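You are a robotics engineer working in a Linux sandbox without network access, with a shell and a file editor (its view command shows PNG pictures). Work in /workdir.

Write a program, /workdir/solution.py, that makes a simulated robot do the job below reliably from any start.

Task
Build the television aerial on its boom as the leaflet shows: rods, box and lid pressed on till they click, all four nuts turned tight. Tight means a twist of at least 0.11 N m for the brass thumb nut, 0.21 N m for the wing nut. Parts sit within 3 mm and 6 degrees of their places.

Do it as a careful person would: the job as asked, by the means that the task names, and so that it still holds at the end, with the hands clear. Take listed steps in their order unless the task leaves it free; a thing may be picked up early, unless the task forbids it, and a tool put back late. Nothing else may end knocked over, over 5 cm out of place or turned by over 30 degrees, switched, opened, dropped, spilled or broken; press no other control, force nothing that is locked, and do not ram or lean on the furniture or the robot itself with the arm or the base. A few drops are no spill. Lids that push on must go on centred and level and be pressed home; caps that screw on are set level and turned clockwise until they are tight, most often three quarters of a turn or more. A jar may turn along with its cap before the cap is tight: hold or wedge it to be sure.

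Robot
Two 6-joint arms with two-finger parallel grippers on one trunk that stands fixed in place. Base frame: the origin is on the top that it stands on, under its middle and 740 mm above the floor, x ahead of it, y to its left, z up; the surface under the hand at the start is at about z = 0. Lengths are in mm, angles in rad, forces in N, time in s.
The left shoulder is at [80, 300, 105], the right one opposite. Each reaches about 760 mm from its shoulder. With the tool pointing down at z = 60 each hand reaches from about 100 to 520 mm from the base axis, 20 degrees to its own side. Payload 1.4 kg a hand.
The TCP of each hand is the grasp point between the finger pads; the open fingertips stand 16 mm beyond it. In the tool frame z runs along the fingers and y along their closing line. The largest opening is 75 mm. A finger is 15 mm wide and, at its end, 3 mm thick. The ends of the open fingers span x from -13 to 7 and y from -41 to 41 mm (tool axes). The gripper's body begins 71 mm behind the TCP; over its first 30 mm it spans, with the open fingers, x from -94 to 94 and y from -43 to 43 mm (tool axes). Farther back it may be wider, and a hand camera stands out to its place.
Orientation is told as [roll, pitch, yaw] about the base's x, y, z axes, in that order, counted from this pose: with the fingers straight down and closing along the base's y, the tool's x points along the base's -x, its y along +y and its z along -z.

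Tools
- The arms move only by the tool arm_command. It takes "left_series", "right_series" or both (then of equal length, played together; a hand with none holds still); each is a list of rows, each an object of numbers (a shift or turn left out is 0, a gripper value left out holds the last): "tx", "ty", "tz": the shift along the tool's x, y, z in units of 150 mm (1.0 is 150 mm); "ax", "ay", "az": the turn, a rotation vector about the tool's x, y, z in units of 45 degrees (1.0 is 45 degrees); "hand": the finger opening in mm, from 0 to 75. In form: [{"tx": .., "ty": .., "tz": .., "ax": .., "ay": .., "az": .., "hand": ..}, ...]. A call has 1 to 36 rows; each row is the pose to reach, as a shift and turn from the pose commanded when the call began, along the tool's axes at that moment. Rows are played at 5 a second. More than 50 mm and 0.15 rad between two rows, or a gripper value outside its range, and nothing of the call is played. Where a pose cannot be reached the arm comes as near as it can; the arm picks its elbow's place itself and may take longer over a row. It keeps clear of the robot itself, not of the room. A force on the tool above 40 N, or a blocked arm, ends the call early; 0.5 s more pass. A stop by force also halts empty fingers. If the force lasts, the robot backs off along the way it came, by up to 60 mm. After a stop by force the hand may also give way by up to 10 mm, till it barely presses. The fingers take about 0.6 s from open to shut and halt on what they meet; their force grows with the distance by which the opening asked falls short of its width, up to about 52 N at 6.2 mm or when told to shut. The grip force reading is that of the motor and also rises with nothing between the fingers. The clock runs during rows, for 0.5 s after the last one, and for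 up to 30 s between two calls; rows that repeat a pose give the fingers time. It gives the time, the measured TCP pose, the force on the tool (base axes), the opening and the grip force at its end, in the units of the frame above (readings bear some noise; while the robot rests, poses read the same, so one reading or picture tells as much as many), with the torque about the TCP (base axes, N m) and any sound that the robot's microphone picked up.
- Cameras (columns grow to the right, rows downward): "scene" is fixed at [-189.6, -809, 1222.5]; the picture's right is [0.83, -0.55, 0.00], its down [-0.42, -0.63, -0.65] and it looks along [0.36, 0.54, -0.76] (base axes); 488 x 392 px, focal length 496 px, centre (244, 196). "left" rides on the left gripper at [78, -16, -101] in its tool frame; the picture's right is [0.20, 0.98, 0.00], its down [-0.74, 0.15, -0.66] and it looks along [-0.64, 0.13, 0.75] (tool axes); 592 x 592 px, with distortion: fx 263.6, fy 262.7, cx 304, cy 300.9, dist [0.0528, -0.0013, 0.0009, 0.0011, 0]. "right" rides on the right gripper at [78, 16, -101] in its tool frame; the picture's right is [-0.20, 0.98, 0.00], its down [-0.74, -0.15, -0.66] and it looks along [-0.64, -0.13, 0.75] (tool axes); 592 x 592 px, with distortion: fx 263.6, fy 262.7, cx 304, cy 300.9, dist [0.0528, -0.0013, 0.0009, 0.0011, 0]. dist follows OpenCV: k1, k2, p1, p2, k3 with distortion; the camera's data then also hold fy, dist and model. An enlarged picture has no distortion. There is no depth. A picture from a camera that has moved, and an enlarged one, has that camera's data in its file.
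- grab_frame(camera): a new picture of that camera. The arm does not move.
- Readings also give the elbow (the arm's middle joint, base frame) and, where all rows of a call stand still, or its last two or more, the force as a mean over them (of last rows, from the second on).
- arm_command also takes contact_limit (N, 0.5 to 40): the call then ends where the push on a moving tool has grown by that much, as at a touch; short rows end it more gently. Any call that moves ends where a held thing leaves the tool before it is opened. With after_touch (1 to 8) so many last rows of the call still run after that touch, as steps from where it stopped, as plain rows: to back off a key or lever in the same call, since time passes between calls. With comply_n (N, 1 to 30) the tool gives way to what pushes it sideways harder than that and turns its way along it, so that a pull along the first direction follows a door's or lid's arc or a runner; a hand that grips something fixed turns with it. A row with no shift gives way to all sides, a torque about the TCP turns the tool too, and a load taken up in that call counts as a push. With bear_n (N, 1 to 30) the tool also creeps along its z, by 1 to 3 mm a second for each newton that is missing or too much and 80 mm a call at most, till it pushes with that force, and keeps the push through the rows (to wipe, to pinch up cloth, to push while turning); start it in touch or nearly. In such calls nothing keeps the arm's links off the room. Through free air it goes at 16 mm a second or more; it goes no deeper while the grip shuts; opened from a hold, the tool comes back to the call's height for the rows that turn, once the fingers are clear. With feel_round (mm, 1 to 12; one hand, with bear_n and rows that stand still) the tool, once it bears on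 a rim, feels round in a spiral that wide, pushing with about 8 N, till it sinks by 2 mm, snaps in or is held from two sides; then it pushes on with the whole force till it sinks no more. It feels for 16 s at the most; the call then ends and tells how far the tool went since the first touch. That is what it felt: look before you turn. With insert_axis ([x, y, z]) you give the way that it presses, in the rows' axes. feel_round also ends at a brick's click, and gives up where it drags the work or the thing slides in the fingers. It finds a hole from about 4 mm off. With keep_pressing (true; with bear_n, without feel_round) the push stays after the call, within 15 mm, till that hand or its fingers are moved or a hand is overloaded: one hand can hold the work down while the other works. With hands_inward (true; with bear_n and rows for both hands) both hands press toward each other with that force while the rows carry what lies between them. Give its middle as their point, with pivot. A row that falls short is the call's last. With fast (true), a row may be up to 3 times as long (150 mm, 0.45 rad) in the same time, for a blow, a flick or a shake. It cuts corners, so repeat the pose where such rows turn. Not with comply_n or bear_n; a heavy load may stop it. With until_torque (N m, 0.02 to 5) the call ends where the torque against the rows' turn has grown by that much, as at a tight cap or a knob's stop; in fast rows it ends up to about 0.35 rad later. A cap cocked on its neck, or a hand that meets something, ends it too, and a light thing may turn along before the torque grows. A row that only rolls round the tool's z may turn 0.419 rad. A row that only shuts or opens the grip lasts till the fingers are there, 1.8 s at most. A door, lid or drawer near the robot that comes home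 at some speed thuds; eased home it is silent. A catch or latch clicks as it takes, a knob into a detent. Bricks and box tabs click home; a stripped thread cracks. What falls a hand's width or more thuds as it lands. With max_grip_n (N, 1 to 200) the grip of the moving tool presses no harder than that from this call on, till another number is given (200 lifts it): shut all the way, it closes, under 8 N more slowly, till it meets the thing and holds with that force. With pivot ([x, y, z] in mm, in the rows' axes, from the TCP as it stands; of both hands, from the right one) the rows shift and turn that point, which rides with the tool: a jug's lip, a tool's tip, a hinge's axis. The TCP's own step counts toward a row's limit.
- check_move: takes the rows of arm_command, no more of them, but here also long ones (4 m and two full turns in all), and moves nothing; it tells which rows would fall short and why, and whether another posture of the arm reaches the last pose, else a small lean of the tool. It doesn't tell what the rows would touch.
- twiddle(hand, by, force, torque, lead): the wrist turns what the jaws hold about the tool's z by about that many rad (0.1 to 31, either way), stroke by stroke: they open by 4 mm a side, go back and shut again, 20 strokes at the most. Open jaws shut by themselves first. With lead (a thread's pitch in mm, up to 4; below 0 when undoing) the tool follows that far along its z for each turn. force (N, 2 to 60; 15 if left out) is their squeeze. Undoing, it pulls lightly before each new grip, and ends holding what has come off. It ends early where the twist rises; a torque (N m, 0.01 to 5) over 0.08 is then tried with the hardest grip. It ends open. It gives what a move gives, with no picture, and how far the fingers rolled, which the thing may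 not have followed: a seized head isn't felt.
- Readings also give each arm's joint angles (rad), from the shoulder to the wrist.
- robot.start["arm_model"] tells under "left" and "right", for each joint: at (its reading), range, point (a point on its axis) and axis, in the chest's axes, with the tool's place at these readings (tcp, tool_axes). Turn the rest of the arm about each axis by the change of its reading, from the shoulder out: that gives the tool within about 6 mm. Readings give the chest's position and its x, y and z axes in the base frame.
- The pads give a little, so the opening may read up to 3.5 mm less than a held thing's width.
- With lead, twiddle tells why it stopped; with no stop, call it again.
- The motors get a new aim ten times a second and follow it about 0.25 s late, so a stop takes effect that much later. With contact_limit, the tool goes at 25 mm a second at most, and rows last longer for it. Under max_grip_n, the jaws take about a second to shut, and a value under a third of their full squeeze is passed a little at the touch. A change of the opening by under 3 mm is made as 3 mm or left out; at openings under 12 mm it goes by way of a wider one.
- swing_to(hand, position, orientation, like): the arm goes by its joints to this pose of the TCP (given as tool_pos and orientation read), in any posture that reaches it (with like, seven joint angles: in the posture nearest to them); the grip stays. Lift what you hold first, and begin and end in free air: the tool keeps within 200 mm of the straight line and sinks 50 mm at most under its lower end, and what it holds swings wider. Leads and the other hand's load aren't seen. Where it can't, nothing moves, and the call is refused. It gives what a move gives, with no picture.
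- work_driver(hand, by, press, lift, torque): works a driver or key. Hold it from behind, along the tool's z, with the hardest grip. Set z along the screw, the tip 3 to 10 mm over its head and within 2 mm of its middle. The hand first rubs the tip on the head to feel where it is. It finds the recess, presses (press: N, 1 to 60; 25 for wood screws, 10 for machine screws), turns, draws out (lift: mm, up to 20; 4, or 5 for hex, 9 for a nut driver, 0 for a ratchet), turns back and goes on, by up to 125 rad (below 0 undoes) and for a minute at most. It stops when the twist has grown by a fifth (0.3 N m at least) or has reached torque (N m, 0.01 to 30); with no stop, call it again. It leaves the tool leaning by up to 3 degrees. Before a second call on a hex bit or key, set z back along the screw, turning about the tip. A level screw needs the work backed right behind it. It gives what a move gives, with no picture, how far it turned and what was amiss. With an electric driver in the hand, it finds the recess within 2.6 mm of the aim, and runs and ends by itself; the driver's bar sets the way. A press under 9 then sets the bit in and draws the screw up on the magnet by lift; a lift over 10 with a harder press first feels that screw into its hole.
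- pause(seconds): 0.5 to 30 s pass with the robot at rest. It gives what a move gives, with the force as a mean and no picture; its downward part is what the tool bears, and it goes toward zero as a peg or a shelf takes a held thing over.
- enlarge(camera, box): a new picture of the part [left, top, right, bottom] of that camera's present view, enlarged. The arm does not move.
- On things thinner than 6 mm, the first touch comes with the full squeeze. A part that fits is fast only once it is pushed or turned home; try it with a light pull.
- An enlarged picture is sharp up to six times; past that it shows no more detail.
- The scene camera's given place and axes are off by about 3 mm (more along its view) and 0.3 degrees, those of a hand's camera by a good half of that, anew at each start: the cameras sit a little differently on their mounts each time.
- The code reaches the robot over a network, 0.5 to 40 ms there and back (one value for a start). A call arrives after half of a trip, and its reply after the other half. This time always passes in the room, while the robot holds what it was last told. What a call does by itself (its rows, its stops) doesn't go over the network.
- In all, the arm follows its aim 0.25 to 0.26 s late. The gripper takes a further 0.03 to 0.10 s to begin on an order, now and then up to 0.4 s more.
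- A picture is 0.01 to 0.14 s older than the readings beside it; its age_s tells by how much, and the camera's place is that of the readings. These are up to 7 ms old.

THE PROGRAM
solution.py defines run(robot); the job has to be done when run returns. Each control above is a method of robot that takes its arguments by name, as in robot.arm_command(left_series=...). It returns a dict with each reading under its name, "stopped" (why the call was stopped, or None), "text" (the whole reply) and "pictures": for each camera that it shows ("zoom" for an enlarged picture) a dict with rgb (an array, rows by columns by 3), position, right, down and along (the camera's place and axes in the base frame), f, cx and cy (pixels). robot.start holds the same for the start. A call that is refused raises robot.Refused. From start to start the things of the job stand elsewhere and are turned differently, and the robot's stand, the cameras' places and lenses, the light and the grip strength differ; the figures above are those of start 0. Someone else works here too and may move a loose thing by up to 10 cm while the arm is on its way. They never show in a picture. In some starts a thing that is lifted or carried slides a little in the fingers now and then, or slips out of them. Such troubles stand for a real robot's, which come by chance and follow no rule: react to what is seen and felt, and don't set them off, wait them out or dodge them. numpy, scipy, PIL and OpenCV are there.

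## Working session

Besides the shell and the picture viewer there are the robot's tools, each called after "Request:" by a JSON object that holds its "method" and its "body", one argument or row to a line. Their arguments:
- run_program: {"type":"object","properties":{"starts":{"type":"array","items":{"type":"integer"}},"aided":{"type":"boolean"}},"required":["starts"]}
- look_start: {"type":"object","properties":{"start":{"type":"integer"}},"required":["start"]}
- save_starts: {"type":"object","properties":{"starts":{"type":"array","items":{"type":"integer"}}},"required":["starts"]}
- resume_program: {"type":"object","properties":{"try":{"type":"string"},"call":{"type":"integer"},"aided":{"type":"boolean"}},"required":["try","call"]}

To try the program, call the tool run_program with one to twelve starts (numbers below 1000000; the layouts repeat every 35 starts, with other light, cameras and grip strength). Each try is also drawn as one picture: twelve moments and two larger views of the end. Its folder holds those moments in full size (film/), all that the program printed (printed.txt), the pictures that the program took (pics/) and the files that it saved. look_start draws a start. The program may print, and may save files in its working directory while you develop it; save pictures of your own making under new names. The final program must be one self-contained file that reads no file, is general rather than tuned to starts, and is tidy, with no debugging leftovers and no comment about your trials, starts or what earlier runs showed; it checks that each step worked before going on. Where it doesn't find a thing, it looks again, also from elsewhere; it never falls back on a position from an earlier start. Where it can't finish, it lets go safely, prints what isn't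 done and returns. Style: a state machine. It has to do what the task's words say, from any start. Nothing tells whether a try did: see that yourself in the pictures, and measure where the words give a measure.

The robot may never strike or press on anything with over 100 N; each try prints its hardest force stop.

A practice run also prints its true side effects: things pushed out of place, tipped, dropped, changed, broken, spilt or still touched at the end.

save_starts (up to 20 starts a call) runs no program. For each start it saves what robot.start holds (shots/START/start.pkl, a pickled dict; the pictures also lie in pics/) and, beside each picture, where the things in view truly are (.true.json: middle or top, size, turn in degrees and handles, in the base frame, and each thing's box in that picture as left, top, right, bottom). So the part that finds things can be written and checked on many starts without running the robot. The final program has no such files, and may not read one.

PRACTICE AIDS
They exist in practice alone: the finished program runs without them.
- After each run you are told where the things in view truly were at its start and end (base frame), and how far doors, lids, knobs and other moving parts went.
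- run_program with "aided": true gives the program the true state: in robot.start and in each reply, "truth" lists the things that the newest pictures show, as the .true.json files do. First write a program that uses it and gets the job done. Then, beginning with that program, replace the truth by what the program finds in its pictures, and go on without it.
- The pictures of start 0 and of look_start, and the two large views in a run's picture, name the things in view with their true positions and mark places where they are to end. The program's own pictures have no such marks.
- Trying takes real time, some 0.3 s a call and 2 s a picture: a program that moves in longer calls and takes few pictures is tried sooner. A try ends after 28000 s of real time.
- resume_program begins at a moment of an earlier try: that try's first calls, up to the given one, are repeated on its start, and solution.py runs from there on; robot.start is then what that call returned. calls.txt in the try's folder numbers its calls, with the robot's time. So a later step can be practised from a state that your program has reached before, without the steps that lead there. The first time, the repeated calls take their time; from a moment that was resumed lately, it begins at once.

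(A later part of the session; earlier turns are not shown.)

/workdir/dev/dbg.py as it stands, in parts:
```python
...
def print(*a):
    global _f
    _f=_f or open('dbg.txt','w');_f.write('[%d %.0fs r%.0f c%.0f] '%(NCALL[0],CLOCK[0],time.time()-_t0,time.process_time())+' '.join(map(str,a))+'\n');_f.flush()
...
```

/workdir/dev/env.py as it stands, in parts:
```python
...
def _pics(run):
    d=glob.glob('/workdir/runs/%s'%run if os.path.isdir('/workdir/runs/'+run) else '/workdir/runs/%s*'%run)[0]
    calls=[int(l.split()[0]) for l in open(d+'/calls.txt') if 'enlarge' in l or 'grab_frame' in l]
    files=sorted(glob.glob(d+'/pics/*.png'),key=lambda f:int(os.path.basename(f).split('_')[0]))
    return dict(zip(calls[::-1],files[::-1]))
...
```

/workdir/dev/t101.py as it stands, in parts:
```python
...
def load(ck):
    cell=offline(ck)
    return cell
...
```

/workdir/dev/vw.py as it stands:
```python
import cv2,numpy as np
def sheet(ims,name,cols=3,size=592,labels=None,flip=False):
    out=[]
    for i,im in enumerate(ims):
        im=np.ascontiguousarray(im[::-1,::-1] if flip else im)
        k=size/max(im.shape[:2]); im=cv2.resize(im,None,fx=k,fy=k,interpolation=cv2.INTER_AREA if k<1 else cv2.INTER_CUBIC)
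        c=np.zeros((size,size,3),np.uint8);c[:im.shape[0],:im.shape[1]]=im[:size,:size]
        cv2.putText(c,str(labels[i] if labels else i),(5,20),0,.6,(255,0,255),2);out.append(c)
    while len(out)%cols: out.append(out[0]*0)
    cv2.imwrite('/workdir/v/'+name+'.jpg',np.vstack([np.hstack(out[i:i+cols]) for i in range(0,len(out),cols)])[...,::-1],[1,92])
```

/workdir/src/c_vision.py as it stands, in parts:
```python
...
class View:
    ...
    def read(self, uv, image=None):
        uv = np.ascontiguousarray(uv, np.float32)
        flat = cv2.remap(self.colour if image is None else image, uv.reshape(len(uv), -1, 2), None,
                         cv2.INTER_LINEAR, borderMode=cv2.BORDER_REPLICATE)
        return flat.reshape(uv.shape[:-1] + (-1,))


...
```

Request:
{"method": "run_program", "body": {
  "starts": [176,177,179,180,182,183,185,187,189,191,194,197]
}}

```text
start 176: the program ran to its end; ended at 3525 s after 2063 calls; force stops 0; side effects: none; picture: runs/061_start176/film.png
truly, at the start (base frame, mm): folded dipole middle [355.0, 268.0, 20.0], turned -90.0 degrees; matching board middle [397.0, 129.0, 7.0], turned 171.0 degrees; mast clamp block middle [693.0, 220.0, 11.0], turned 133.0 degrees; mast clamp strap middle [562.0, 336.0, 8.0], turned -155.0 degrees; short aerial rod middle [224.0, -335.0, 8.0], turned -160.0 degrees; short aerial rod middle [391.0, -170.0, 8.0], turned -2.0 degrees; short aerial rod middle [621.0, -460.0, 8.0], turned -56.0 degrees; short aerial rod middle [397.0, -395.0, 8.0], turned -155.0 degrees; short aerial rod middle [492.0, -436.0, 8.0], turned 1.0 degrees; short aerial rod middle [469.0, -157.0, 8.0], turned 171.0 degrees; short aerial rod middle [535.0, -163.0, 8.0], turned 4.0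 degrees; long reflector rod middle [294.0, 397.0, 8.0], turned 83.0 degrees; junction box base middle [494.0, 96.0, 19.0], turned 4.0 degrees; brass thumb nut middle [139.0, -74.0, 9.0], turned -74.0 degrees; junction box lid middle [435.0, -41.0, 18.0], turned -68.0 degrees; wing nut middle [215.0, -51.0, 5.0], turned -20.0 degrees
truly, at the end (base frame, mm): folded dipole middle [330.0, 30.0, 45.0], turned -91.0 degrees; mast clamp block middle [330.0, 157.0, 42.0], turned 90.0 degrees; mast clamp strap middle [330.0, 157.0, 61.0], turned 90.0 degrees; short aerial rod middle [330.0, -298.0, 34.0], turned -91.0 degrees; short aerial rod middle [330.0, -169.0, 34.0], turned -90.0 degrees; short aerial rod middle [330.0, -40.0, 34.0], turned 89.0 degrees; short aerial rod middle [330.0, -341.0, 34.0], turned -91.0 degrees; short aerial rod middle [330.0, -212.0, 34.0], turned -91.0 degrees; short aerial rod middle [330.0, -255.0, 34.0], turned 89.0 degrees; short aerial rod middle [330.0, -83.0, 34.0], turned 89.0 degrees; short aerial rod middle [330.0, -126.0, 34.0], turned 89.0 degrees; long reflector rod middle [330.0, 91.0, 34.0], turned -88.0 degrees; junction box lid middle [330.0, 12.0, 53.0], turned 90.0 degrees; yellow plug-in module middle [287.0, -672.0, 32.0], turned -90.0 degrees; tuner module middle [287.0, -758.0, 31.0], turned -90.0 degrees; white plug-in module middle [347.0, -672.0, 32.0], turned -90.0 degrees
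pick: the fingers did not shut on the clamp block
The aerial is built.

start 177: the program ran to its end; ended at 3255 s after 1925 calls; force stops 0; side effects: none; picture: runs/061_start177/film.png
truly, at the start (base frame, mm): folded dipole middle [275.0, 389.0, 15.0], turned -88.0 degrees; matching board middle [634.0, 408.0, 7.0], turned 172.0 degrees; mast clamp block middle [466.0, 570.0, 11.0], turned -88.0 degrees; mast clamp strap middle [389.0, 568.0, 8.0], turned 78.0 degrees; short aerial rod middle [220.0, -365.0, 8.0], turned -98.0 degrees; short aerial rod middle [161.0, -62.0, 8.0], turned 12.0 degrees; short aerial rod middle [362.0, -275.0, 8.0], turned -86.0 degrees; short aerial rod middle [424.0, -383.0, 8.0], turned -19.0 degrees; short aerial rod middle [462.0, -49.0, 8.0], turned 51.0 degrees; short aerial rod middle [696.0, -170.0, 8.0], turned -86.0 degrees; short aerial rod middle [242.0, 59.0, 8.0], turned 156.0 degrees; short aerial rod middle [449.0, -198.0, 8.0], turned -69.0 degrees; long reflector rod middle [321.0, 477.0, 14.0], turned -78.0 degrees; junction box base middle [547.0, 526.0, 19.0], turned 18.0 degrees; junction box lid middle [529.0, 386.0, 18.0], turned -150.0 degrees; wing nut middle [231.0, 200.0, 5.0], turned 45.0 degrees
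truly, at the end (base frame, mm): folded dipole middle [330.0, 181.0, 45.0], turned -90.0 degrees; mast clamp block middle [330.0, 306.0, 42.0], turned -90.0 degrees; mast clamp strap middle [330.0, 307.0, 61.0], turned -90.0 degrees; short aerial rod middle [330.0, -105.0, 34.0], turned -90.0 degrees; short aerial rod middle [330.0, 24.0, 34.0], turned 91.0 degrees; short aerial rod middle [330.0, -62.0, 34.0], turned -90.0 degrees; short aerial rod middle [330.0, -148.0, 34.0], turned 90.0 degrees; short aerial rod middle [330.0, 67.0, 34.0], turned -90.0 degrees; short aerial rod middle [330.0, -191.0, 34.0], turned -90.0 degrees; short aerial rod middle [330.0, 110.0, 34.0], turned -89.0 degrees; short aerial rod middle [330.0, -19.0, 34.0], turned -90.0 degrees; long reflector rod middle [330.0, 241.0, 34.0], turned -90.0 degrees; junction box lid middle [330.0, 162.0, 53.0], turned 90.0 degrees; tuner module middle [287.0, -608.0, 31.0], turned -90.0 degrees; yellow plug-in module middle [287.0, -522.0, 32.0], turned -90.0 degrees; red plug-in module middle [347.0, -608.0, 32.0], turned -90.0 degrees
pick: the fingers did not shut on the wing nut
put_down: there is no clear way
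put_down: there is no clear way
press: the rod has not clicked
put_down: there is no clear way
put_down: there is no clear way
The aerial is built.

start 179: the program ran to its end; ended at 3243 s after 2054 calls; force stops 0; side effects: none; picture: runs/061_start179/film.png
truly, at the start (base frame, mm): folded dipole middle [193.0, 98.0, 11.0], turned -46.0 degrees; matching board middle [426.0, -19.0, 7.0], turned 29.0 degrees; mast clamp block middle [610.0, 104.0, 11.0], turned 12.0 degrees; mast clamp strap middle [466.0, 93.0, 8.0], turned -93.0 degrees; short aerial rod middle [559.0, -620.0, 8.0], turned -145.0 degrees; short aerial rod middle [163.0, -318.0, 8.0], turned -155.0 degrees; short aerial rod middle [72.0, -630.0, 8.0], turned -40.0 degrees; short aerial rod middle [566.0, -481.0, 8.0], turned 73.0 degrees; short aerial rod middle [489.0, -317.0, 8.0], turned -11.0 degrees; short aerial rod middle [406.0, -557.0, 8.0], turned 165.0 degrees; short aerial rod middle [220.0, -191.0, 8.0], turned 55.0 degrees; short aerial rod middle [387.0, -328.0, 8.0], turned -174.0 degrees; long reflector rod middle [612.0, 308.0, 8.0], turned -172.0 degrees; junction box base middle [290.0, 283.0, 19.0], turned 4.0 degrees; brass thumb nut middle [460.0, -218.0, 9.0], turned 5.0 degrees; brass thumb nut middle [196.0, -70.0, 9.0], turned 14.0 degrees
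truly, at the end (base frame, mm): folded dipole middle [330.0, -70.0, 45.0], turned -91.0 degrees; short aerial rod middle [330.0, -355.0, 34.0], turned -90.0 degrees; short aerial rod middle [330.0, -226.0, 34.0], turned 89.0 degrees; short aerial rod middle [330.0, -398.0, 34.0], turned -91.0 degrees; short aerial rod middle [330.0, -312.0, 34.0], turned -91.0 degrees; short aerial rod middle [330.0, -441.0, 34.0], turned -91.0 degrees; short aerial rod middle [330.0, -269.0, 34.0], turned -91.0 degrees; short aerial rod middle [330.0, -140.0, 34.0], turned -90.0 degrees; short aerial rod middle [330.0, -183.0, 34.0], turned -90.0 degrees; long reflector rod middle [330.0, -9.0, 34.0], turned 90.0 degrees; junction box lid middle [330.0, -88.0, 53.0], turned 90.0 degrees; yellow plug-in module middle [287.0, -772.0, 32.0], turned -90.0 degrees; white plug-in module middle [347.0, -772.0, 32.0], turned -90.0 degrees; tuner module middle [287.0, -858.0, 31.0], turned -90.0 degrees; blue plug-in module middle [407.0, -772.0, 32.0], turned -90.0 degrees; red plug-in module middle [347.0, -858.0, 32.0], turned -90.0 degrees
fit: a pose is out of reach
pick: the rod does not show in the hand
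The aerial is built.

start 180: the program ran to its end; ended at 3325 s after 2008 calls; force stops 0; side effects: none; picture: runs/061_start180/film.png
truly, at the start (base frame, mm): folded dipole middle [570.0, 162.0, 11.0], turned -88.0 degrees; matching board middle [163.0, -86.0, 7.0], turned -56.0 degrees; mast clamp block middle [255.0, 49.0, 11.0], turned -92.0 degrees; mast clamp strap middle [523.0, 264.0, 8.0], turned 8.0 degrees; short aerial rod middle [168.0, -615.0, 8.0], turned -121.0 degrees; short aerial rod middle [179.0, -451.0, 8.0], turned 166.0 degrees; short aerial rod middle [544.0, -620.0, 8.0], turned 162.0 degrees; short aerial rod middle [410.0, -309.0, 8.0], turned 164.0 degrees; short aerial rod middle [394.0, -538.0, 8.0], turned 160.0 degrees; short aerial rod middle [619.0, -514.0, 8.0], turned -90.0 degrees; short aerial rod middle [462.0, -189.0, 8.0], turned -85.0 degrees; short aerial rod middle [184.0, -263.0, 8.0], turned -137.0 degrees; long reflector rod middle [276.0, 229.0, 8.0], turned 76.0 degrees; junction box base middle [510.0, 25.0, 19.0], turned -84.0 degrees; brass thumb nut middle [499.0, -438.0, 9.0], turned -100.0 degrees; brass thumb nut middle [261.0, -173.0, 9.0], turned -101.0 degrees
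truly, at the end (base frame, mm): folded dipole middle [331.0, -70.0, 45.0], turned -92.0 degrees; mast clamp block middle [330.0, 56.0, 42.0], turned -90.0 degrees; mast clamp strap middle [330.0, 57.0, 61.0], turned -90.0 degrees; short aerial rod middle [330.0, -355.0, 34.0], turned 90.0 degrees; short aerial rod middle [330.0, -269.0, 34.0], turned -91.0 degrees; short aerial rod middle [330.0, -398.0, 34.0], turned -91.0 degrees; short aerial rod middle [330.0, -183.0, 34.0], turned -91.0 degrees; short aerial rod middle [330.0, -312.0, 34.0], turned -91.0 degrees; short aerial rod middle [330.0, -441.0, 34.0], turned -91.0 degrees; short aerial rod middle [330.0, -140.0, 34.0], turned -90.0 degrees; short aerial rod middle [330.0, -226.0, 34.0], turned -90.0 degrees; long reflector rod middle [330.0, -9.0, 34.0], turned -90.0 degrees; junction box base middle [330.0, -88.0, 39.0], turned 90.0 degrees; junction box lid middle [330.0, -88.0, 53.0], turned -90.0 degrees; wing nut middle [330.0, 31.0, 68.0], turned -65.0 degrees; wing nut middle [330.0, 83.0, 68.0], turned 129.0 degrees
pick: the fingers did not shut on the wing nut
pick: the fingers did not shut on the wing nut
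pick: the fingers did not shut on the rod
pick: the fingers did not shut on the rod
The aerial is built.

start 182: the program ran to its end; ended at 3753 s after 2182 calls; force stops 0; side effects: none; picture: runs/061_start182/film.png
truly, at the start (base frame, mm): folded dipole middle [541.0, 442.0, 11.0], turned 7.0 degrees; matching board middle [659.0, 347.0, 7.0], turned 2.0 degrees; mast clamp block middle [738.0, 383.0, 11.0], turned -31.0 degrees; mast clamp strap middle [450.0, 514.0, 8.0], turned -57.0 degrees; short aerial rod middle [215.0, -247.0, 8.0], turned -2.0 degrees; short aerial rod middle [393.0, -297.0, 8.0], turned 4.0 degrees; short aerial rod middle [448.0, -445.0, 8.0], turned 24.0 degrees; short aerial rod middle [622.0, -295.0, 8.0], turned -77.0 degrees; short aerial rod middle [586.0, -382.0, 8.0], turned 73.0 degrees; short aerial rod middle [123.0, -103.0, 8.0], turned -16.0 degrees; short aerial rod middle [495.0, -187.0, 8.0], turned -71.0 degrees; long reflector rod middle [292.0, 425.0, 14.0], turned -62.0 degrees; junction box base middle [469.0, 248.0, 19.0], turned -131.0 degrees; brass thumb nut middle [463.0, 148.0, 9.0], turned -130.0 degrees; junction box lid middle [472.0, 47.0, 18.0], turned 167.0 degrees; wing nut middle [510.0, 146.0, 5.0], turned 116.0 degrees
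truly, at the end (base frame, mm): folded dipole middle [330.0, 130.0, 45.0], turned -91.0 degrees; mast clamp block middle [330.0, 258.0, 42.0], turned -89.0 degrees; mast clamp strap middle [330.0, 257.0, 61.0], turned -90.0 degrees; short aerial rod middle [330.0, 17.0, 34.0], turned -89.0 degrees; short aerial rod middle [330.0, -112.0, 34.0], turned 89.0 degrees; short aerial rod middle [330.0, -26.0, 34.0], turned -90.0 degrees; short aerial rod middle [330.0, -155.0, 34.0], turned -91.0 degrees; short aerial rod middle [330.0, -69.0, 34.0], turned -90.0 degrees; short aerial rod middle [330.0, -198.0, 34.0], turned -90.0 degrees; short aerial rod middle [330.0, 60.0, 34.0], turned -90.0 degrees; short aerial rod middle [330.0, -241.0, 34.0], turned -90.0 degrees; long reflector rod middle [330.0, 191.0, 34.0], turned -89.0 degrees; junction box base middle [330.0, 112.0, 39.0], turned -90.0 degrees; junction box lid middle [330.0, 112.0, 53.0], turned -90.0 degrees; wing nut middle [330.0, 283.0, 68.0], turned -8.0 degrees; wing nut middle [330.0, 231.0, 68.0], turned -21.0 degrees
put_down: there is no clear way
The aerial is built.

start 183: the program ran to its end; ended at 2317 s after 1533 calls; force stops 0; side effects: none; picture: runs/061_start183/film.png
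truly, at the start (base frame, mm): folded dipole middle [355.0, 168.0, 20.0], turned -90.0 degrees; matching board middle [464.0, -58.0, 7.0], turned 114.0 degrees; mast clamp block middle [352.0, 291.0, 11.0], turned -2.0 degrees; mast clamp strap middle [446.0, 267.0, 8.0], turned 88.0 degrees; short aerial rod middle [77.0, -486.0, 8.0], turned -111.0 degrees; short aerial rod middle [379.0, -407.0, 8.0], turned -179.0 degrees; short aerial rod middle [326.0, -551.0, 8.0], turned 42.0 degrees; short aerial rod middle [407.0, -570.0, 14.0], turned -2.0 degrees; short aerial rod middle [456.0, -544.0, 8.0], turned 3.0 degrees; short aerial rod middle [167.0, -615.0, 8.0], turned -97.0 degrees; short aerial rod middle [196.0, -364.0, 8.0], turned -160.0 degrees; short aerial rod middle [427.0, -180.0, 8.0], turned -157.0 degrees; long reflector rod middle [237.0, -49.0, 8.0], turned 25.0 degrees; junction box base middle [530.0, 301.0, 19.0], turned -69.0 degrees; brass thumb nut middle [446.0, -422.0, 9.0], turned -67.0 degrees; junction box lid middle [483.0, -353.0, 18.0], turned 115.0 degrees
truly, at the end (base frame, mm): folded dipole middle [355.0, 168.0, 20.0], turned -90.0 degrees; matching board middle [464.0, -58.0, 7.0], turned 114.0 degrees; mast clamp block middle [330.0, 91.0, 52.0], turned -90.0 degrees; mast clamp strap middle [330.0, 91.0, 71.0], turned 91.0 degrees; short aerial rod middle [77.0, -486.0, 8.0], turned -111.0 degrees; short aerial rod middle [379.0, -407.0, 8.0], turned -179.0 degrees; short aerial rod middle [326.0, -551.0, 8.0], turned 42.0 degrees; short aerial rod middle [407.0, -570.0, 14.0], turned -2.0 degrees; short aerial rod middle [535.0, -519.0, 8.0], turned 6.0 degrees; short aerial rod middle [167.0, -615.0, 8.0], turned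 -97.0 degrees; short aerial rod middle [427.0, -180.0, 8.0], turned -157.0 degrees; long reflector rod middle [237.0, -49.0, 8.0], turned 27.0 degrees; junction box base middle [530.0, 301.0, 19.0], turned -69.0 degrees; brass thumb nut middle [472.0, -2.0, 9.0], turned 137.0 degrees; brass thumb nut middle [446.0, -422.0, 9.0], turned -67.0 degrees; junction box lid middle [483.0, -353.0, 18.0], turned 115.0 degrees
pick: the fingers did not shut on the wing nut
fit: the wing nut does not go on
fit: the boom does not show under the hand
fit: the boom does not show under the hand
fit: the boom does not show under the hand
fit: the boom does not show under the hand
fit: the boom does not show under the hand
fit: the boom does not show under the hand
fit: the boom does not show under the hand
fit: the boom does not show under the hand
fit: the boom does not show under the hand
Not done: wing nut, box base, dipole, board, thumb nut, thumb nut, lid, reflector, rod, rod, rod, rod, rod, rod, rod, rod

start 185: the program ran to its end; ended at 3185 s after 1992 calls; force stops 0; side effects: none; picture: runs/061_start185/film.png
truly, at the start (base frame, mm): folded dipole middle [287.0, 255.0, 15.0], turned 83.0 degrees; matching board middle [189.0, -37.0, 7.0], turned 107.0 degrees; mast clamp block middle [342.0, 429.0, 11.0], turned -173.0 degrees; mast clamp strap middle [538.0, 284.0, 8.0], turned -120.0 degrees; short aerial rod middle [242.0, -354.0, 8.0], turned -13.0 degrees; short aerial rod middle [309.0, -466.0, 8.0], turned -180.0 degrees; short aerial rod middle [430.0, -507.0, 14.0], turned -2.0 degrees; short aerial rod middle [411.0, -190.0, 8.0], turned -160.0 degrees; short aerial rod middle [503.0, -559.0, 8.0], turned -13.0 degrees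; short aerial rod middle [489.0, -313.0, 8.0], turned 175.0 degrees; long reflector rod middle [374.0, 354.0, 8.0], turned -85.0 degrees; junction box base middle [464.0, 138.0, 19.0], turned 85.0 degrees; brass thumb nut middle [494.0, -203.0, 9.0], turned 152.0 degrees; junction box lid middle [551.0, 453.0, 18.0], turned -166.0 degrees; wing nut middle [291.0, -188.0, 6.0], turned 71.0 degrees; aerial boom middle [330.0, -80.0, 46.0], turned -90.0 degrees
truly, at the end (base frame, mm): folded dipole middle [330.0, 30.0, 45.0], turned -91.0 degrees; mast clamp block middle [329.0, 157.0, 42.0], turned 90.0 degrees; mast clamp strap middle [329.0, 156.0, 61.0], turned 90.0 degrees; short aerial rod middle [330.0, -298.0, 34.0], turned -90.0 degrees; short aerial rod middle [330.0, -126.0, 34.0], turned -90.0 degrees; short aerial rod middle [330.0, -169.0, 34.0], turned -90.0 degrees; short aerial rod middle [330.0, -212.0, 34.0], turned 89.0 degrees; short aerial rod middle [330.0, -40.0, 34.0], turned -90.0 degrees; short aerial rod middle [330.0, -341.0, 34.0], turned -90.0 degrees; short aerial rod middle [330.0, -255.0, 34.0], turned -91.0 degrees; short aerial rod middle [330.0, -83.0, 34.0], turned -90.0 degrees; long reflector rod middle [330.0, 91.0, 34.0], turned 90.0 degrees; junction box base middle [330.0, 12.0, 39.0], turned 90.0 degrees; junction box lid middle [330.0, 12.0, 53.0], turned -90.0 degrees; wing nut middle [330.0, 131.0, 68.0], turned -50.0 degrees; wing nut middle [330.0, 183.0, 68.0], turned 152.0 degrees
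pick: the fingers met something at the wing nut
The aerial is built.

start 187: the program ran to its end; ended at 3412 s after 2173 calls; force stops 0; side effects: none; picture: runs/061_start187/film.png
truly, at the start (base frame, mm): folded dipole middle [194.0, 53.0, 11.0], turned 3.0 degrees; matching board middle [507.0, 20.0, 7.0], turned 47.0 degrees; mast clamp block middle [629.0, 308.0, 11.0], turned -157.0 degrees; mast clamp strap middle [471.0, 370.0, 8.0], turned -19.0 degrees; short aerial rod middle [119.0, -163.0, 8.0], turned -132.0 degrees; short aerial rod middle [247.0, -392.0, 8.0], turned 112.0 degrees; short aerial rod middle [348.0, -411.0, 14.0], turned -1.0 degrees; short aerial rod middle [406.0, -405.0, 14.0], turned 12.0 degrees; short aerial rod middle [598.0, -309.0, 8.0], turned 146.0 degrees; short aerial rod middle [489.0, -197.0, 8.0], turned -23.0 degrees; short aerial rod middle [262.0, -58.0, 8.0], turned -2.0 degrees; short aerial rod middle [470.0, -382.0, 8.0], turned -7.0 degrees; long reflector rod middle [247.0, 461.0, 8.0], turned -40.0 degrees; junction box base middle [519.0, 255.0, 19.0], turned -107.0 degrees; brass thumb nut middle [520.0, 93.0, 9.0], turned -107.0 degrees; brass thumb nut middle [532.0, -67.0, 9.0], turned 38.0 degrees
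truly, at the end (base frame, mm): folded dipole middle [330.0, 130.0, 45.0], turned -92.0 degrees; mast clamp block middle [330.0, 257.0, 42.0], turned 90.0 degrees; mast clamp strap middle [330.0, 257.0, 61.0], turned -90.0 degrees; short aerial rod middle [330.0, -26.0, 34.0], turned -89.0 degrees; short aerial rod middle [330.0, -69.0, 34.0], turned 90.0 degrees; short aerial rod middle [330.0, -112.0, 34.0], turned -90.0 degrees; short aerial rod middle [330.0, -155.0, 34.0], turned 90.0 degrees; short aerial rod middle [330.0, -241.0, 34.0], turned -91.0 degrees; short aerial rod middle [330.0, 17.0, 34.0], turned -89.0 degrees; short aerial rod middle [330.0, 60.0, 34.0], turned -89.0 degrees; short aerial rod middle [330.0, -198.0, 34.0], turned -90.0 degrees; long reflector rod middle [330.0, 191.0, 34.0], turned -89.0 degrees; junction box base middle [330.0, 112.0, 39.0], turned -90.0 degrees; junction box lid middle [330.0, 112.0, 53.0], turned -90.0 degrees; wing nut middle [330.0, 283.0, 68.0], turned 178.0 degrees; wing nut middle [330.0, 231.0, 68.0], turned 163.0 degrees
pick: the fingers did not shut on the wing nut
pick: the fingers did not shut on the wing nut
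pick: the fingers met something at the wing nut
The aerial is built.

start 189: the program ran to its end; ended at 1335 s after 689 calls; force stops 0; side effects: none; picture: runs/061_start189/film.png
truly, at the start (base frame, mm): folded dipole middle [449.0, 571.0, 14.0], turned 91.0 degrees; matching board middle [472.0, 166.0, 7.0], turned 179.0 degrees; mast clamp block middle [604.0, 656.0, 11.0], turned -153.0 degrees; mast clamp strap middle [469.0, 457.0, 8.0], turned 74.0 degrees; short aerial rod middle [152.0, 5.0, 8.0], turned 87.0 degrees; short aerial rod middle [577.0, -212.0, 8.0], turned -14.0 degrees; short aerial rod middle [226.0, -156.0, 8.0], turned -57.0 degrees; short aerial rod middle [222.0, -63.0, 8.0], turned 78.0 degrees; short aerial rod middle [373.0, -182.0, 8.0], turned -13.0 degrees; short aerial rod middle [394.0, 130.0, 8.0], turned 179.0 degrees; short aerial rod middle [421.0, 242.0, 8.0], turned 76.0 degrees; short aerial rod middle [228.0, 83.0, 8.0], turned 84.0 degrees; long reflector rod middle [299.0, 741.0, 8.0], turned -78.0 degrees; junction box base middle [452.0, 332.0, 19.0], turned 31.0 degrees; brass thumb nut middle [382.0, 298.0, 9.0], turned -48.0 degrees; brass thumb nut middle [475.0, 58.0, 9.0], turned 161.0 degrees
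truly, at the end (base frame, mm): folded dipole middle [449.0, 571.0, 14.0], turned 91.0 degrees; matching board middle [472.0, 166.0, 7.0], turned 179.0 degrees; mast clamp block middle [331.0, 457.0, 42.0], turned -90.0 degrees; mast clamp strap middle [331.0, 457.0, 61.0], turned 90.0 degrees; short aerial rod middle [152.0, 5.0, 8.0], turned 87.0 degrees; short aerial rod middle [577.0, -212.0, 8.0], turned -14.0 degrees; short aerial rod middle [226.0, -156.0, 8.0], turned -57.0 degrees; short aerial rod middle [222.0, -63.0, 8.0], turned 78.0 degrees; short aerial rod middle [373.0, -182.0, 8.0], turned -13.0 degrees; short aerial rod middle [394.0, 130.0, 8.0], turned 179.0 degrees; short aerial rod middle [421.0, 242.0, 8.0], turned 76.0 degrees; short aerial rod middle [228.0, 83.0, 8.0], turned 84.0 degrees; long reflector rod middle [299.0, 741.0, 8.0], turned -78.0 degrees; junction box base middle [452.0, 332.0, 19.0], turned 31.0 degrees; junction box lid middle [640.0, 559.0, 18.0], turned 51.0 degrees; wing nut middle [483.0, -158.0, 5.0], turned 123.0 degrees
pick: the fingers did not shut on the wing nut
pick: the fingers did not shut on the wing nut
Not done: wing nut, box base, dipole, board, thumb nut, thumb nut, lid, reflector, rod, rod, rod, rod, rod, rod, rod, rod

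start 191: the program ran to its end; ended at 3313 s after 1984 calls; force stops 0; side effects: none; picture: runs/061_start191/film.png
truly, at the start (base frame, mm): folded dipole middle [355.0, 168.0, 20.0], turned -90.0 degrees; matching board middle [527.0, 25.0, 7.0], turned 96.0 degrees; mast clamp block middle [418.0, 86.0, 11.0], turned 18.0 degrees; mast clamp strap middle [534.0, 313.0, 8.0], turned 34.0 degrees; short aerial rod middle [252.0, -647.0, 8.0], turned -97.0 degrees; short aerial rod middle [458.0, -364.0, 8.0], turned 8.0 degrees; short aerial rod middle [175.0, -372.0, 8.0], turned 93.0 degrees; short aerial rod middle [398.0, -573.0, 8.0], turned -91.0 degrees; short aerial rod middle [77.0, -493.0, 8.0], turned -166.0 degrees; short aerial rod middle [502.0, -512.0, 8.0], turned 171.0 degrees; short aerial rod middle [686.0, -519.0, 8.0], turned -179.0 degrees; short aerial rod middle [526.0, -327.0, 8.0], turned -15.0 degrees; long reflector rod middle [313.0, 313.0, 8.0], turned 54.0 degrees; junction box base middle [634.0, 177.0, 19.0], turned -117.0 degrees; junction box lid middle [442.0, -227.0, 18.0], turned -31.0 degrees; wing nut middle [243.0, -490.0, 5.0], turned 45.0 degrees
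truly, at the end (base frame, mm): folded dipole middle [330.0, -70.0, 45.0], turned -92.0 degrees; mast clamp block middle [329.0, 56.0, 42.0], turned -90.0 degrees; mast clamp strap middle [330.0, 57.0, 61.0], turned -90.0 degrees; short aerial rod middle [330.0, -398.0, 34.0], turned -90.0 degrees; short aerial rod middle [330.0, -140.0, 34.0], turned 89.0 degrees; short aerial rod middle [330.0, -183.0, 34.0], turned -90.0 degrees; short aerial rod middle [330.0, -312.0, 34.0], turned 89.0 degrees; short aerial rod middle [330.0, -355.0, 34.0], turned 90.0 degrees; short aerial rod middle [330.0, -269.0, 34.0], turned -90.0 degrees; short aerial rod middle [330.0, -441.0, 34.0], turned -90.0 degrees; short aerial rod middle [330.0, -226.0, 34.0], turned -90.0 degrees; long reflector rod middle [330.0, -9.0, 34.0], turned 90.0 degrees; junction box base middle [330.0, -88.0, 39.0], turned -90.0 degrees; junction box lid middle [330.0, -88.0, 53.0], turned -90.0 degrees; burnt light plate middle [255.0, 610.0, 7.0], turned -90.0 degrees; new light plate middle [255.0, 700.0, 7.0], turned -90.0 degrees
calibrate: the left camera does not find the boom
pick: the fingers did not shut on the reflector
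The aerial is built.

start 194: the program ran to its end; ended at 3102 s after 1836 calls; force stops 0; side effects: none; picture: runs/061_start194/film.png
truly, at the start (base frame, mm): folded dipole middle [211.0, 235.0, 11.0], turned 18.0 degrees; mast clamp block middle [419.0, 73.0, 11.0], turned -84.0 degrees; mast clamp strap middle [670.0, 281.0, 8.0], turned -128.0 degrees; short aerial rod middle [258.0, -485.0, 14.0], turned -11.0 degrees; short aerial rod middle [467.0, -434.0, 8.0], turned -164.0 degrees; short aerial rod middle [143.0, -172.0, 8.0], turned -118.0 degrees; short aerial rod middle [355.0, -458.0, 8.0], turned 47.0 degrees; short aerial rod middle [97.0, -520.0, 8.0], turned 108.0 degrees; short aerial rod middle [575.0, -508.0, 8.0], turned 127.0 degrees; short aerial rod middle [185.0, -298.0, 8.0], turned -13.0 degrees; short aerial rod middle [264.0, -86.0, 8.0], turned 30.0 degrees; long reflector rod middle [520.0, 207.0, 8.0], turned 2.0 degrees; junction box base middle [439.0, 301.0, 19.0], turned 85.0 degrees; brass thumb nut middle [577.0, 238.0, 9.0], turned -38.0 degrees; brass thumb nut middle [526.0, -180.0, 9.0], turned 39.0 degrees; junction box lid middle [441.0, -161.0, 18.0], turned -84.0 degrees
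truly, at the end (base frame, mm): folded dipole middle [330.0, 31.0, 45.0], turned -90.0 degrees; mast clamp block middle [330.0, 156.0, 42.0], turned -90.0 degrees; short aerial rod middle [330.0, -255.0, 34.0], turned 90.0 degrees; short aerial rod middle [330.0, -212.0, 34.0], turned -90.0 degrees; short aerial rod middle [330.0, -126.0, 34.0], turned 90.0 degrees; short aerial rod middle [330.0, -169.0, 34.0], turned 90.0 degrees; short aerial rod middle [330.0, -298.0, 34.0], turned -90.0 degrees; short aerial rod middle [330.0, -341.0, 34.0], turned -90.0 degrees; short aerial rod middle [330.0, -83.0, 34.0], turned 90.0 degrees; short aerial rod middle [330.0, -40.0, 34.0], turned 91.0 degrees; long reflector rod middle [330.0, 91.0, 34.0], turned 89.0 degrees; junction box lid middle [330.0, 12.0, 53.0], turned -90.0 degrees; yellow plug-in module middle [287.0, -672.0, 32.0], turned -90.0 degrees; tuner module middle [287.0, -758.0, 31.0], turned -90.0 degrees; white plug-in module middle [347.0, -672.0, 32.0], turned -90.0 degrees; white diffuser middle [205.0, 880.0, 24.0], turned -90.0 degrees
pick: the fingers met something at the thumb nut
fit: a pose is out of reach
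The aerial is built.

start 197: the program ran to its end; ended at 3539 s after 2108 calls; force stops 0; side effects: none; picture: runs/061_start197/film.png
truly, at the start (base frame, mm): folded dipole middle [461.0, 62.0, 11.0], turned -86.0 degrees; matching board middle [207.0, -181.0, 7.0], turned 83.0 degrees; mast clamp block middle [421.0, -118.0, 11.0], turned -2.0 degrees; mast clamp strap middle [521.0, -91.0, 8.0], turned 153.0 degrees; short aerial rod middle [57.0, -563.0, 8.0], turned 123.0 degrees; short aerial rod middle [317.0, -589.0, 8.0], turned -1.0 degrees; short aerial rod middle [703.0, -595.0, 8.0], turned 161.0 degrees; short aerial rod middle [157.0, -408.0, 8.0], turned -75.0 degrees; short aerial rod middle [504.0, -600.0, 14.0], turned 23.0 degrees; short aerial rod middle [467.0, -306.0, 8.0], turned -174.0 degrees; short aerial rod middle [406.0, -264.0, 8.0], turned 5.0 degrees; short aerial rod middle [271.0, -313.0, 8.0], turned 11.0 degrees; long reflector rod middle [513.0, 276.0, 8.0], turned 157.0 degrees; brass thumb nut middle [542.0, -231.0, 9.0], turned -92.0 degrees; brass thumb nut middle [145.0, -166.0, 9.0], turned -124.0 degrees; junction box lid middle [666.0, 133.0, 18.0], turned 46.0 degrees
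truly, at the end (base frame, mm): folded dipole middle [330.0, -70.0, 45.0], turned -91.0 degrees; mast clamp block middle [330.0, 56.0, 42.0], turned 89.0 degrees; mast clamp strap middle [330.0, 57.0, 61.0], turned -90.0 degrees; short aerial rod middle [330.0, -398.0, 34.0], turned -91.0 degrees; short aerial rod middle [330.0, -312.0, 34.0], turned 90.0 degrees; short aerial rod middle [330.0, -441.0, 34.0], turned -90.0 degrees; short aerial rod middle [330.0, -269.0, 34.0], turned -90.0 degrees; short aerial rod middle [330.0, -355.0, 34.0], turned 89.0 degrees; short aerial rod middle [330.0, -226.0, 34.0], turned -90.0 degrees; short aerial rod middle [330.0, -140.0, 34.0], turned -90.0 degrees; short aerial rod middle [330.0, -183.0, 34.0], turned -90.0 degrees; long reflector rod middle [330.0, -9.0, 34.0], turned 89.0 degrees; junction box lid middle [330.0, -88.0, 53.0], turned -90.0 degrees; white diffuser middle [205.0, 780.0, 24.0], turned -90.0 degrees; burnt light plate middle [255.0, 610.0, 7.0], turned -90.0 degrees; new light plate middle [255.0, 700.0, 7.0], turned -90.0 degrees
pick: the fingers met something at the rod
pick: the fingers did not shut on the rod
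pick: the fingers did not shut on the rod
The aerial is built.
```

```bash
cd /workdir; ls runs/061_start183/pics | wc -l; ls runs/061_start189/pics | wc -l
```

```text
618
342
```

View /workdir/runs/061_start183/film.png

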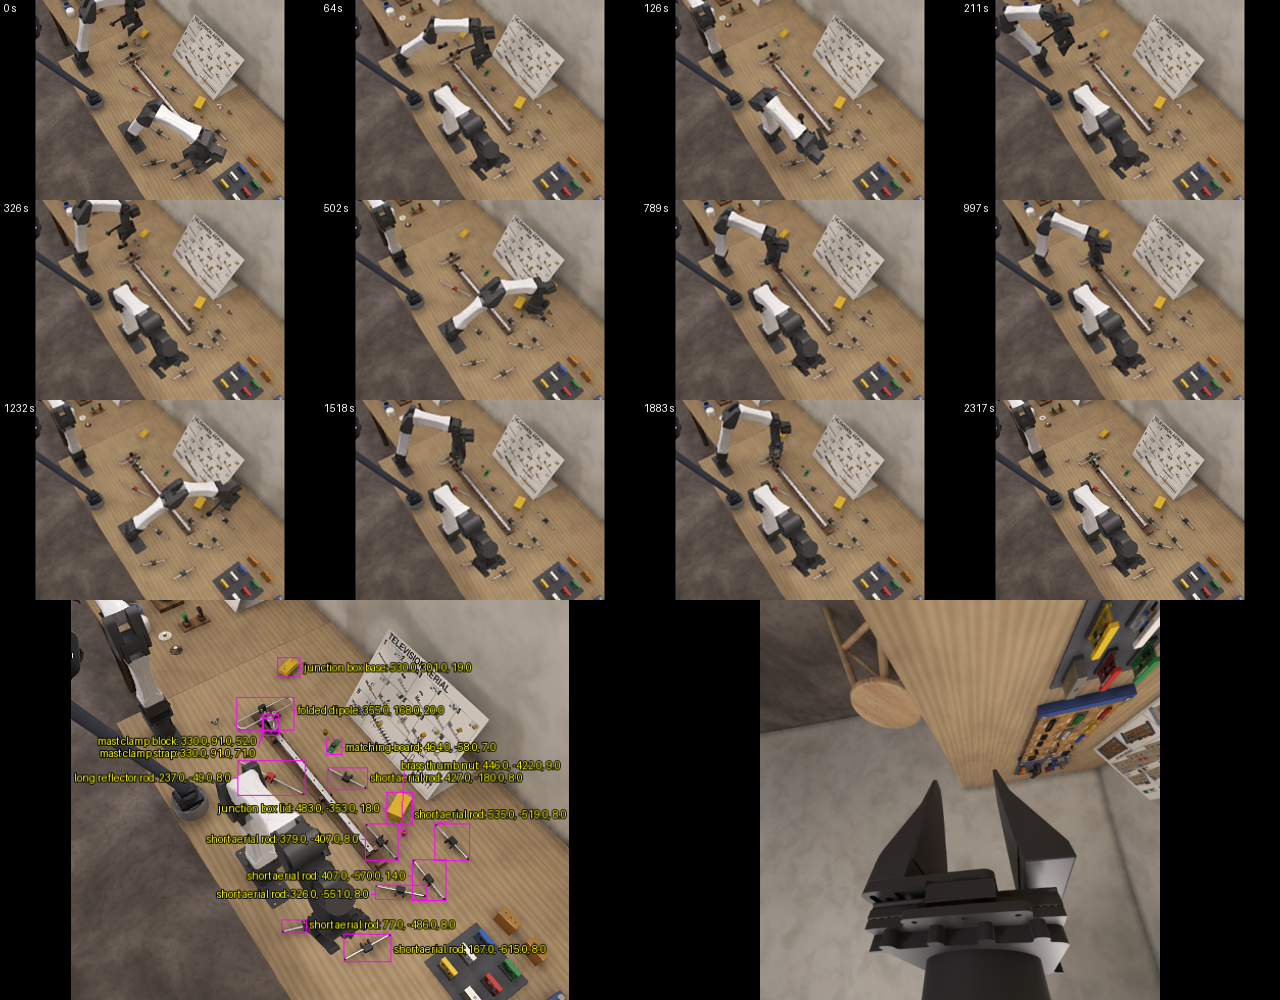

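View /workdir/runs/061_start189/film.png

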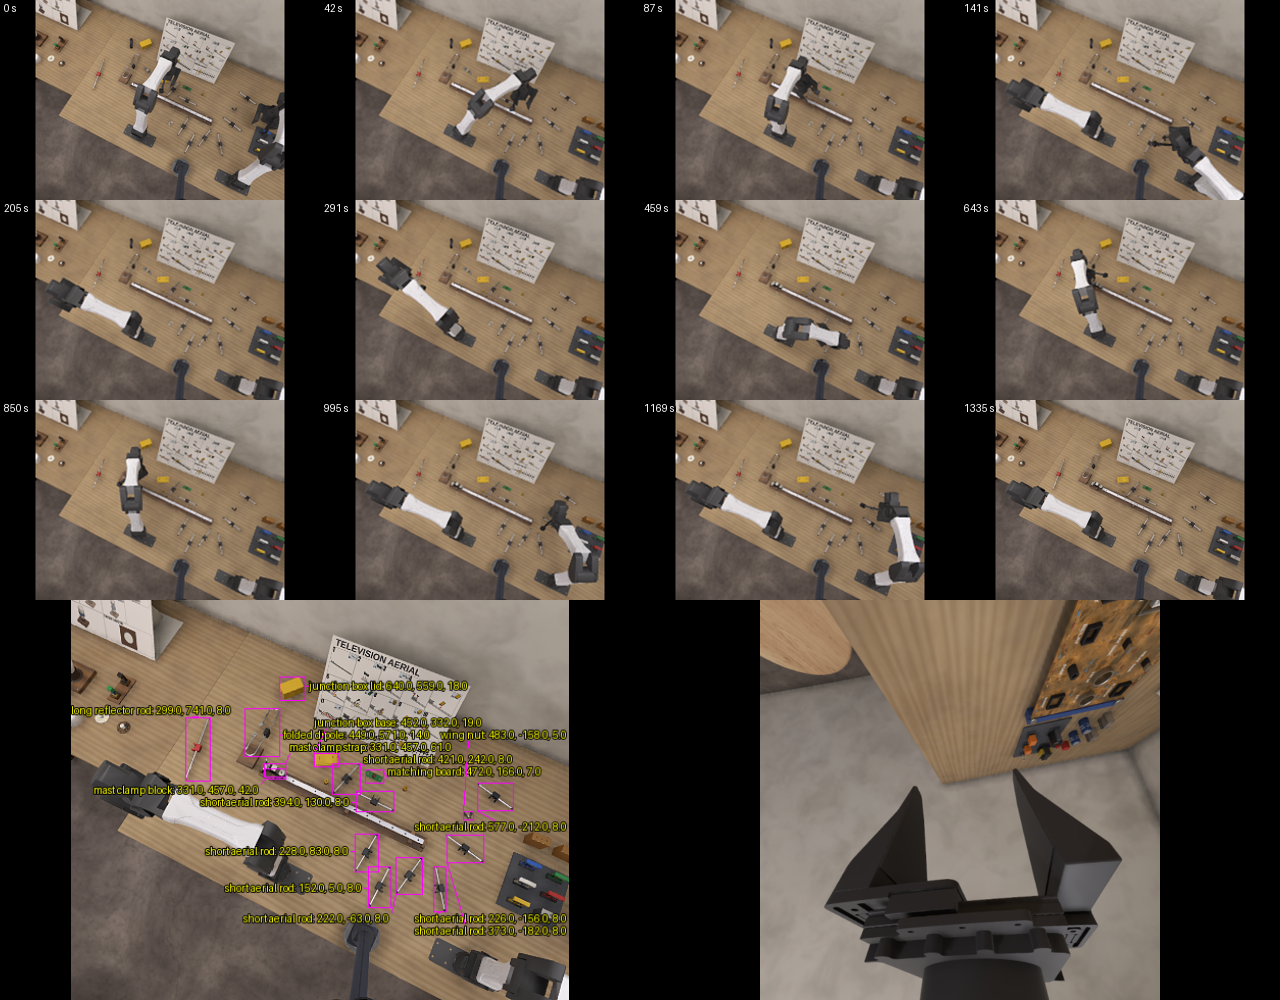

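```bash
cd /workdir; export OMP_NUM_THREADS=1 OPENBLAS_NUM_THREADS=1; cat > dev/t106.py <<'E'
import sys
exec(open('/workdir/dev/env.py').read())
run,a,b=sys.argv[1],int(sys.argv[2]),int(sys.argv[3])
P=_pics(run);T={int(l.split()[0]):l.split()[1] for l in open('/workdir/runs/%s/calls.txt'%run)}
for n in sorted(P):
    if a<=n<=b:
        d=json.load(open(P[n][:-3]+'json'))
        print(n,T[n],os.path.basename(P[n])[:-4],np.round(d['position']).astype(int),np.round(d['along'],1),end=' | ')
E
python dev/t106.py 061_start183 380 860 | fold -w 4000; echo; echo; python dev/t106.py 061_start189 470 700
```

```text
386 617.1 428_zoom [327   8 204] [ 0.1  0.7 -0.8] | 389 635.1 432_zoom [324  14 208] [ 0.1  0.6 -0.8] | 391 636.6 434_zoom [327  15 212] [ 0.1  0.6 -0.8] | 395 639.1 438_zoom [327  14 209] [ 0.1  0.6 -0.8] | 398 640.7 441_zoom [327  14 208] [ 0.1  0.6 -0.8] | 400 642.2 443_zoom [330  13 201] [ 0.   0.6 -0.8] | 402 643.9 445_zoom [326  15 195] [ 0.1  0.6 -0.8] | 407 663.2 450_zoom [391 147 194] [-0.5 -0.4 -0.8] | 411 673.1 455_zoom [277  30 192] [ 0.5  0.5 -0.8] | 425 703.9 469_zoom [270  38 192] [ 0.5  0.4 -0.8] | 444 738.4 489_zoom [273  35 192] [ 0.5  0.4 -0.8] | 459 769.2 505_zoom [275  33 190] [ 0.5  0.4 -0.8] | 473 799.0 520_zoom [278  29 191] [ 0.5  0.5 -0.8] | 487 829.2 534_zoom [272  35 190] [ 0.5  0.4 -0.8] | 506 865.2 554_zoom [275  32 190] [ 0.5  0.4 -0.8] | 515 892.8 564_zoom [278  30 189] [ 0.5  0.5 -0.8] | 523 918.8 572_zoom [273  35 188] [ 0.5  0.4 -0.8] | 536 949.6 586_zoom [274  33 188] [ 0.5  0.4 -0.8] | 550 981.8 600_zoom [278  30 188] [ 0.5  0.5 -0.8] | 555 1004.8 606_zoom [338   7 185] [-0.   0.7 -0.7] | 578 1027.0 629_zoom [274  33 232] [ 0.5  0.5 -0.7] | 584 1044.0 635_right [ 459 -450   90] [ 0.9 -0.5 -0.2] | 592 1057.7 644_right [ 547 -397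  244] [-0.1 -0.6 -0.8] | 596 1068.0 648_right [ 544 -406  142] [ 0.4 -0.8 -0.5] | 604 1082.0 656_zoom [ 337 -495  165] [ 0.8 -0.2 -0.5] | 608 1090.7 660_right [ 424 -536  119] [ 0.7  0.6 -0.3] | 611 1095.4 663_right [ 459 -543  217] [ 0.5  0.8 -0.5] | 615 1109.6 668_right [ 553 -377  158] [-0.1 -0.7 -0.7] | 618 1115.5 671_right [ 562 -428  191] [-0.3 -0.2 -0.9] | 620 1117.2 673_zoom [ 571 -420  156] [-0.3 -0.2 -0.9] | 645 1138.6 698_zoom [ 574 -422  171] [-0.3 -0.2 -0.9] | 651 1151.7 704_right [ 406 -363  205] [ 0.5 -0.7 -0.5] | 654 1157.1 707_right [ 526 -307  221] [-0.2 -0.8 -0.6] | 657 1165.1 710_right [ 480 -289  142] [ 0.4 -0.9 -0.2] | 660 1169.1 714_right [ 379 -300  204] [ 0.3 -0.9 -0.4] | 664 1179.7 718_right [ 445 -578   77] [ 0.7  0.7 -0.1] | 666 1181.7 720_zoom [ 472 -560   39] [ 0.7  0.7 -0.1] | 693 1209.2 747_right [ 350 -535  114] [ 1.  0. -0.] | 696 1215.7 750_right [ 498 -456  253] [-0.  -0.4 -0.9] | 700 1228.2 754_right [ 466 -453   99] [ 0.9 -0.2 -0.3] | 708 1240.5 763_right [ 371 -374  194] [ 0.9 -0.3 -0.3] | 711 1246.5 766_right [ 509 -279  222] [-0.2 -0.8 -0.6] | 715 1258.4 770_right [ 477 -396  133] [ 0.7 -0.4 -0.5] | 723 1273.7 778_right [ 417 -523  219] [ 0.5  0.8 -0.5] | 727 1284.9 782_right [ 430 -427   92] [ 1.  -0.1 -0.2] | 735 1300.2 791_right [ 463 -387  251] [-0.3 -0.6 -0.8] | 739 1315.0 795_right [ 418 -384  120] [ 0.8 -0.3 -0.4] | 747 1329.0 803_zoom [ 397 -514  245] [ 0.5  0.5 -0.7] | 751 1343.9 807_right [ 485 -396  149] [ 0.3 -0.7 -0.6] | 759 1356.2 815_right [ 317 -397  195] [ 0.8 -0.4 -0.3] | 763 1367.0 819_right [ 418 -407  152] [ 0.7 -0.3 -0.6] | 771 1379.2 828_right [ 274 -560  159] [ 1.  -0.1 -0.3] | 774 1386.0 831_right [ 497 -372  228] [-0.4 -0.7 -0.6] | 777 1395.5 834_right [ 383 -388  158] [ 0.5 -0.8 -0.3] | 781 1404.9 838_right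 [ 399 -423  148] [ 0.7 -0.4 -0.6] | 783 1406.8 840_zoom [ 407 -432  105] [ 0.7 -0.4 -0.5] | 789 1413.4 846_zoom [ 412 -428  120] [ 0.7 -0.4 -0.6] | 792 1420.1 849_zoom [ 32 -94 125] [ 0.8  0.3 -0.6] | 793 1420.2 850_right [ 32 -94 125] [ 0.8  0.3 -0.6] | 802 1444.2 860_left [261  55  75] [-0.8 -0.6 -0.1] | 804 1446.6 862_zoom [234  41  48] [-0.7 -0.7 -0.1] | 832 1469.8 890_zoom [229  35  70] [-0.8 -0.6 -0.1] | 835 1478.5 893_zoom [207 163 182] [-0.2  0.1 -1. ] | 836 1478.6 894_left [207 163 182] [-0.2  0.1 -1. ] | 843 1494.4 901_left [188 245 188] [-0.2 -0.6 -0.8] | 845 1496.4 903_zoom [194 250 144] [-0.2 -0.6 -0.8] | 853 1504.5 911_zoom [194 248 161] [-0.2 -0.6 -0.8] | 856 1512.7 914_zoom [319 -40 221] [ 0.1  0.6 -0.7] | 857 1512.8 915_left [319 -40 221] [ 0.1  0.6 -0.7] | 859 1514.9 917_zoom [317 -39 209] [ 0.1  0.6 -0.8] | 

470 916.2 519_right [ 314 -209   77] [ 1.   0.2 -0. ] | 473 922.3 522_right [ 448 -215  263] [ 0.1  0.7 -0.7] | 477 930.8 526_right [ 360 -180  146] [ 0.8  0.2 -0.5] | 480 936.1 529_right [ 389 -239  149] [ 0.6  0.6 -0.5] | 483 941.6 532_zoom [336 -87 226] [ 0.5  0.3 -0.8] | 487 951.0 537_right [ 361 -122  144] [ 0.8 -0.3 -0.5] | 490 955.3 540_right [ 311 -253  183] [ 0.9 -0.1 -0.5] | 493 962.4 543_right [ 458 -358  177] [-0.1  1.  -0.2] | 496 966.5 546_right [ 535 -359  181] [-0.   1.  -0.2] | 500 977.0 550_right [ 310 -121   77] [ 1.  -0.3 -0. ] | 502 978.6 552_zoom [ 334 -118   46] [ 1.  -0.3 -0. ] | 520 1000.5 571_right [ 446 -215  264] [ 0.1  0.7 -0.7] | 524 1008.9 575_right [ 388 -224  148] [ 0.7  0.5 -0.5] | 527 1017.1 578_zoom [339 -80 226] [ 0.5  0.3 -0.8] | 531 1026.3 582_right [ 431 -289  119] [ 0.3  0.9 -0.4] | 534 1031.4 585_zoom [ 302 -239  186] [ 0.8  0.6 -0.2] | 538 1039.5 589_right [ 326 -238   77] [ 0.9  0.5 -0.1] | 541 1044.9 592_right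 [ 459 -354  177] [-0.1  1.  -0.2] | 544 1049.7 596_right [ 445 -207  263] [ 0.1  0.7 -0.7] | 548 1057.4 600_right [ 436 -218  182] [ 0.3  0.6 -0.7] | 551 1062.6 603_zoom [336 -79 225] [ 0.5  0.3 -0.8] | 555 1071.7 607_right [ 387 -226  149] [ 0.7  0.5 -0.5] | 558 1075.9 610_zoom [ 304 -242  189] [ 0.8  0.6 -0.2] | 562 1083.5 614_right [ 359 -170  146] [ 0.8  0.2 -0.5] | 565 1089.4 617_right [ 482 -346  185] [-0.1  1.  -0.3] | 568 1094.3 620_right [ 447 -205  264] [ 0.1  0.7 -0.7] | 572 1104.2 624_right [ 362 -114  146] [ 0.8 -0.2 -0.5] | 575 1110.8 628_right [ 430 -288  119] [ 0.3  0.9 -0.3] | 578 1117.1 631_zoom [335 -79 226] [ 0.5  0.3 -0.8] | 582 1127.0 635_right [ 328 -234   78] [ 0.9  0.5 -0.1] | 585 1131.0 638_zoom [ 302 -240  188] [ 0.8  0.6 -0.2] | 589 1138.6 642_right [ 436 -220  178] [ 0.3  0.6 -0.7] | 592 1143.8 645_right [ 481 -345  184] [-0.1  1.  -0.3] | 595 1148.5 648_right [ 443 -206  264] [ 0.1  0.7 -0.7] | 599 1159.2 652_right [ 310 -110   78] [ 1.  -0.3 -0. ] | 602 1164.3 655_right [381 -54 224] [ 0.3 -0.8 -0.5] | 606 1171.9 660_right [ 498 -115  188] [-0.2 -0.4 -0.9] | 608 1173.7 662_zoom [ 498 -101  146] [-0.2 -0.4 -0.9] | 621 1193.0 675_right [ 309 -200  198] [ 1.   0.1 -0.3] | 624 1199.1 678_right [ 463 -350  177] [-0.1  1.  -0.2] | 627 1205.4 681_zoom [402 -80 217] [ 0.6  0.3 -0.7] | 631 1217.9 685_right [ 375 -107  144] [ 0.8 -0.3 -0.5] | 634 1223.8 688_zoom [ 457 -188  256] [ 0.1 -0.4 -0.9] | 638 1233.5 693_right [319 -98  78] [ 0.9 -0.3 -0. ] | 641 1237.9 696_right [388 -54 225] [ 0.3 -0.8 -0.5] | 645 1246.5 700_right [ 374 -103  147] [ 0.8 -0.3 -0.5] | 648 1250.5 703_right [ 316 -202  201] [ 1.   0.1 -0.3] | 651 1254.6 706_right [ 402 -329  180] [ 0.7  0.5 -0.4] | 654 1259.3 709_right [ 386 -245  160] [ 0.9 -0.1 -0.4] | 657 1263.5 712_zoom [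 366 -188  252] [ 0.1 -0.4 -0.9] | 660 1267.0 715_zoom [ 436 -103  251] [ 0.3 -0.3 -0.9] | 664 1276.8 719_right [ 331 -223   79] [ 0.9  0.4 -0.1] | 667 1283.5 722_zoom [ 458 -190  253] [ 0.1 -0.4 -0.9] | 671 1294.1 726_right [ 417 -189  168] [ 0.6  0.4 -0.7] | 674 1301.0 730_right [416 -44 228] [ 0.2 -0.8 -0.5] | 678 1309.5 734_right [320 -94  79] [ 0.9 -0.4 -0. ] | 681 1313.5 737_zoom [ 320 -166  206] [ 0.8 -0.4 -0.4] | 684 1319.5 740_right [ 369 -302  193] [ 0.6  0.8 -0.3] | 687 1325.2 743_right [ 511 -216  259] [ 0.2  0.7 -0.7] | 
```

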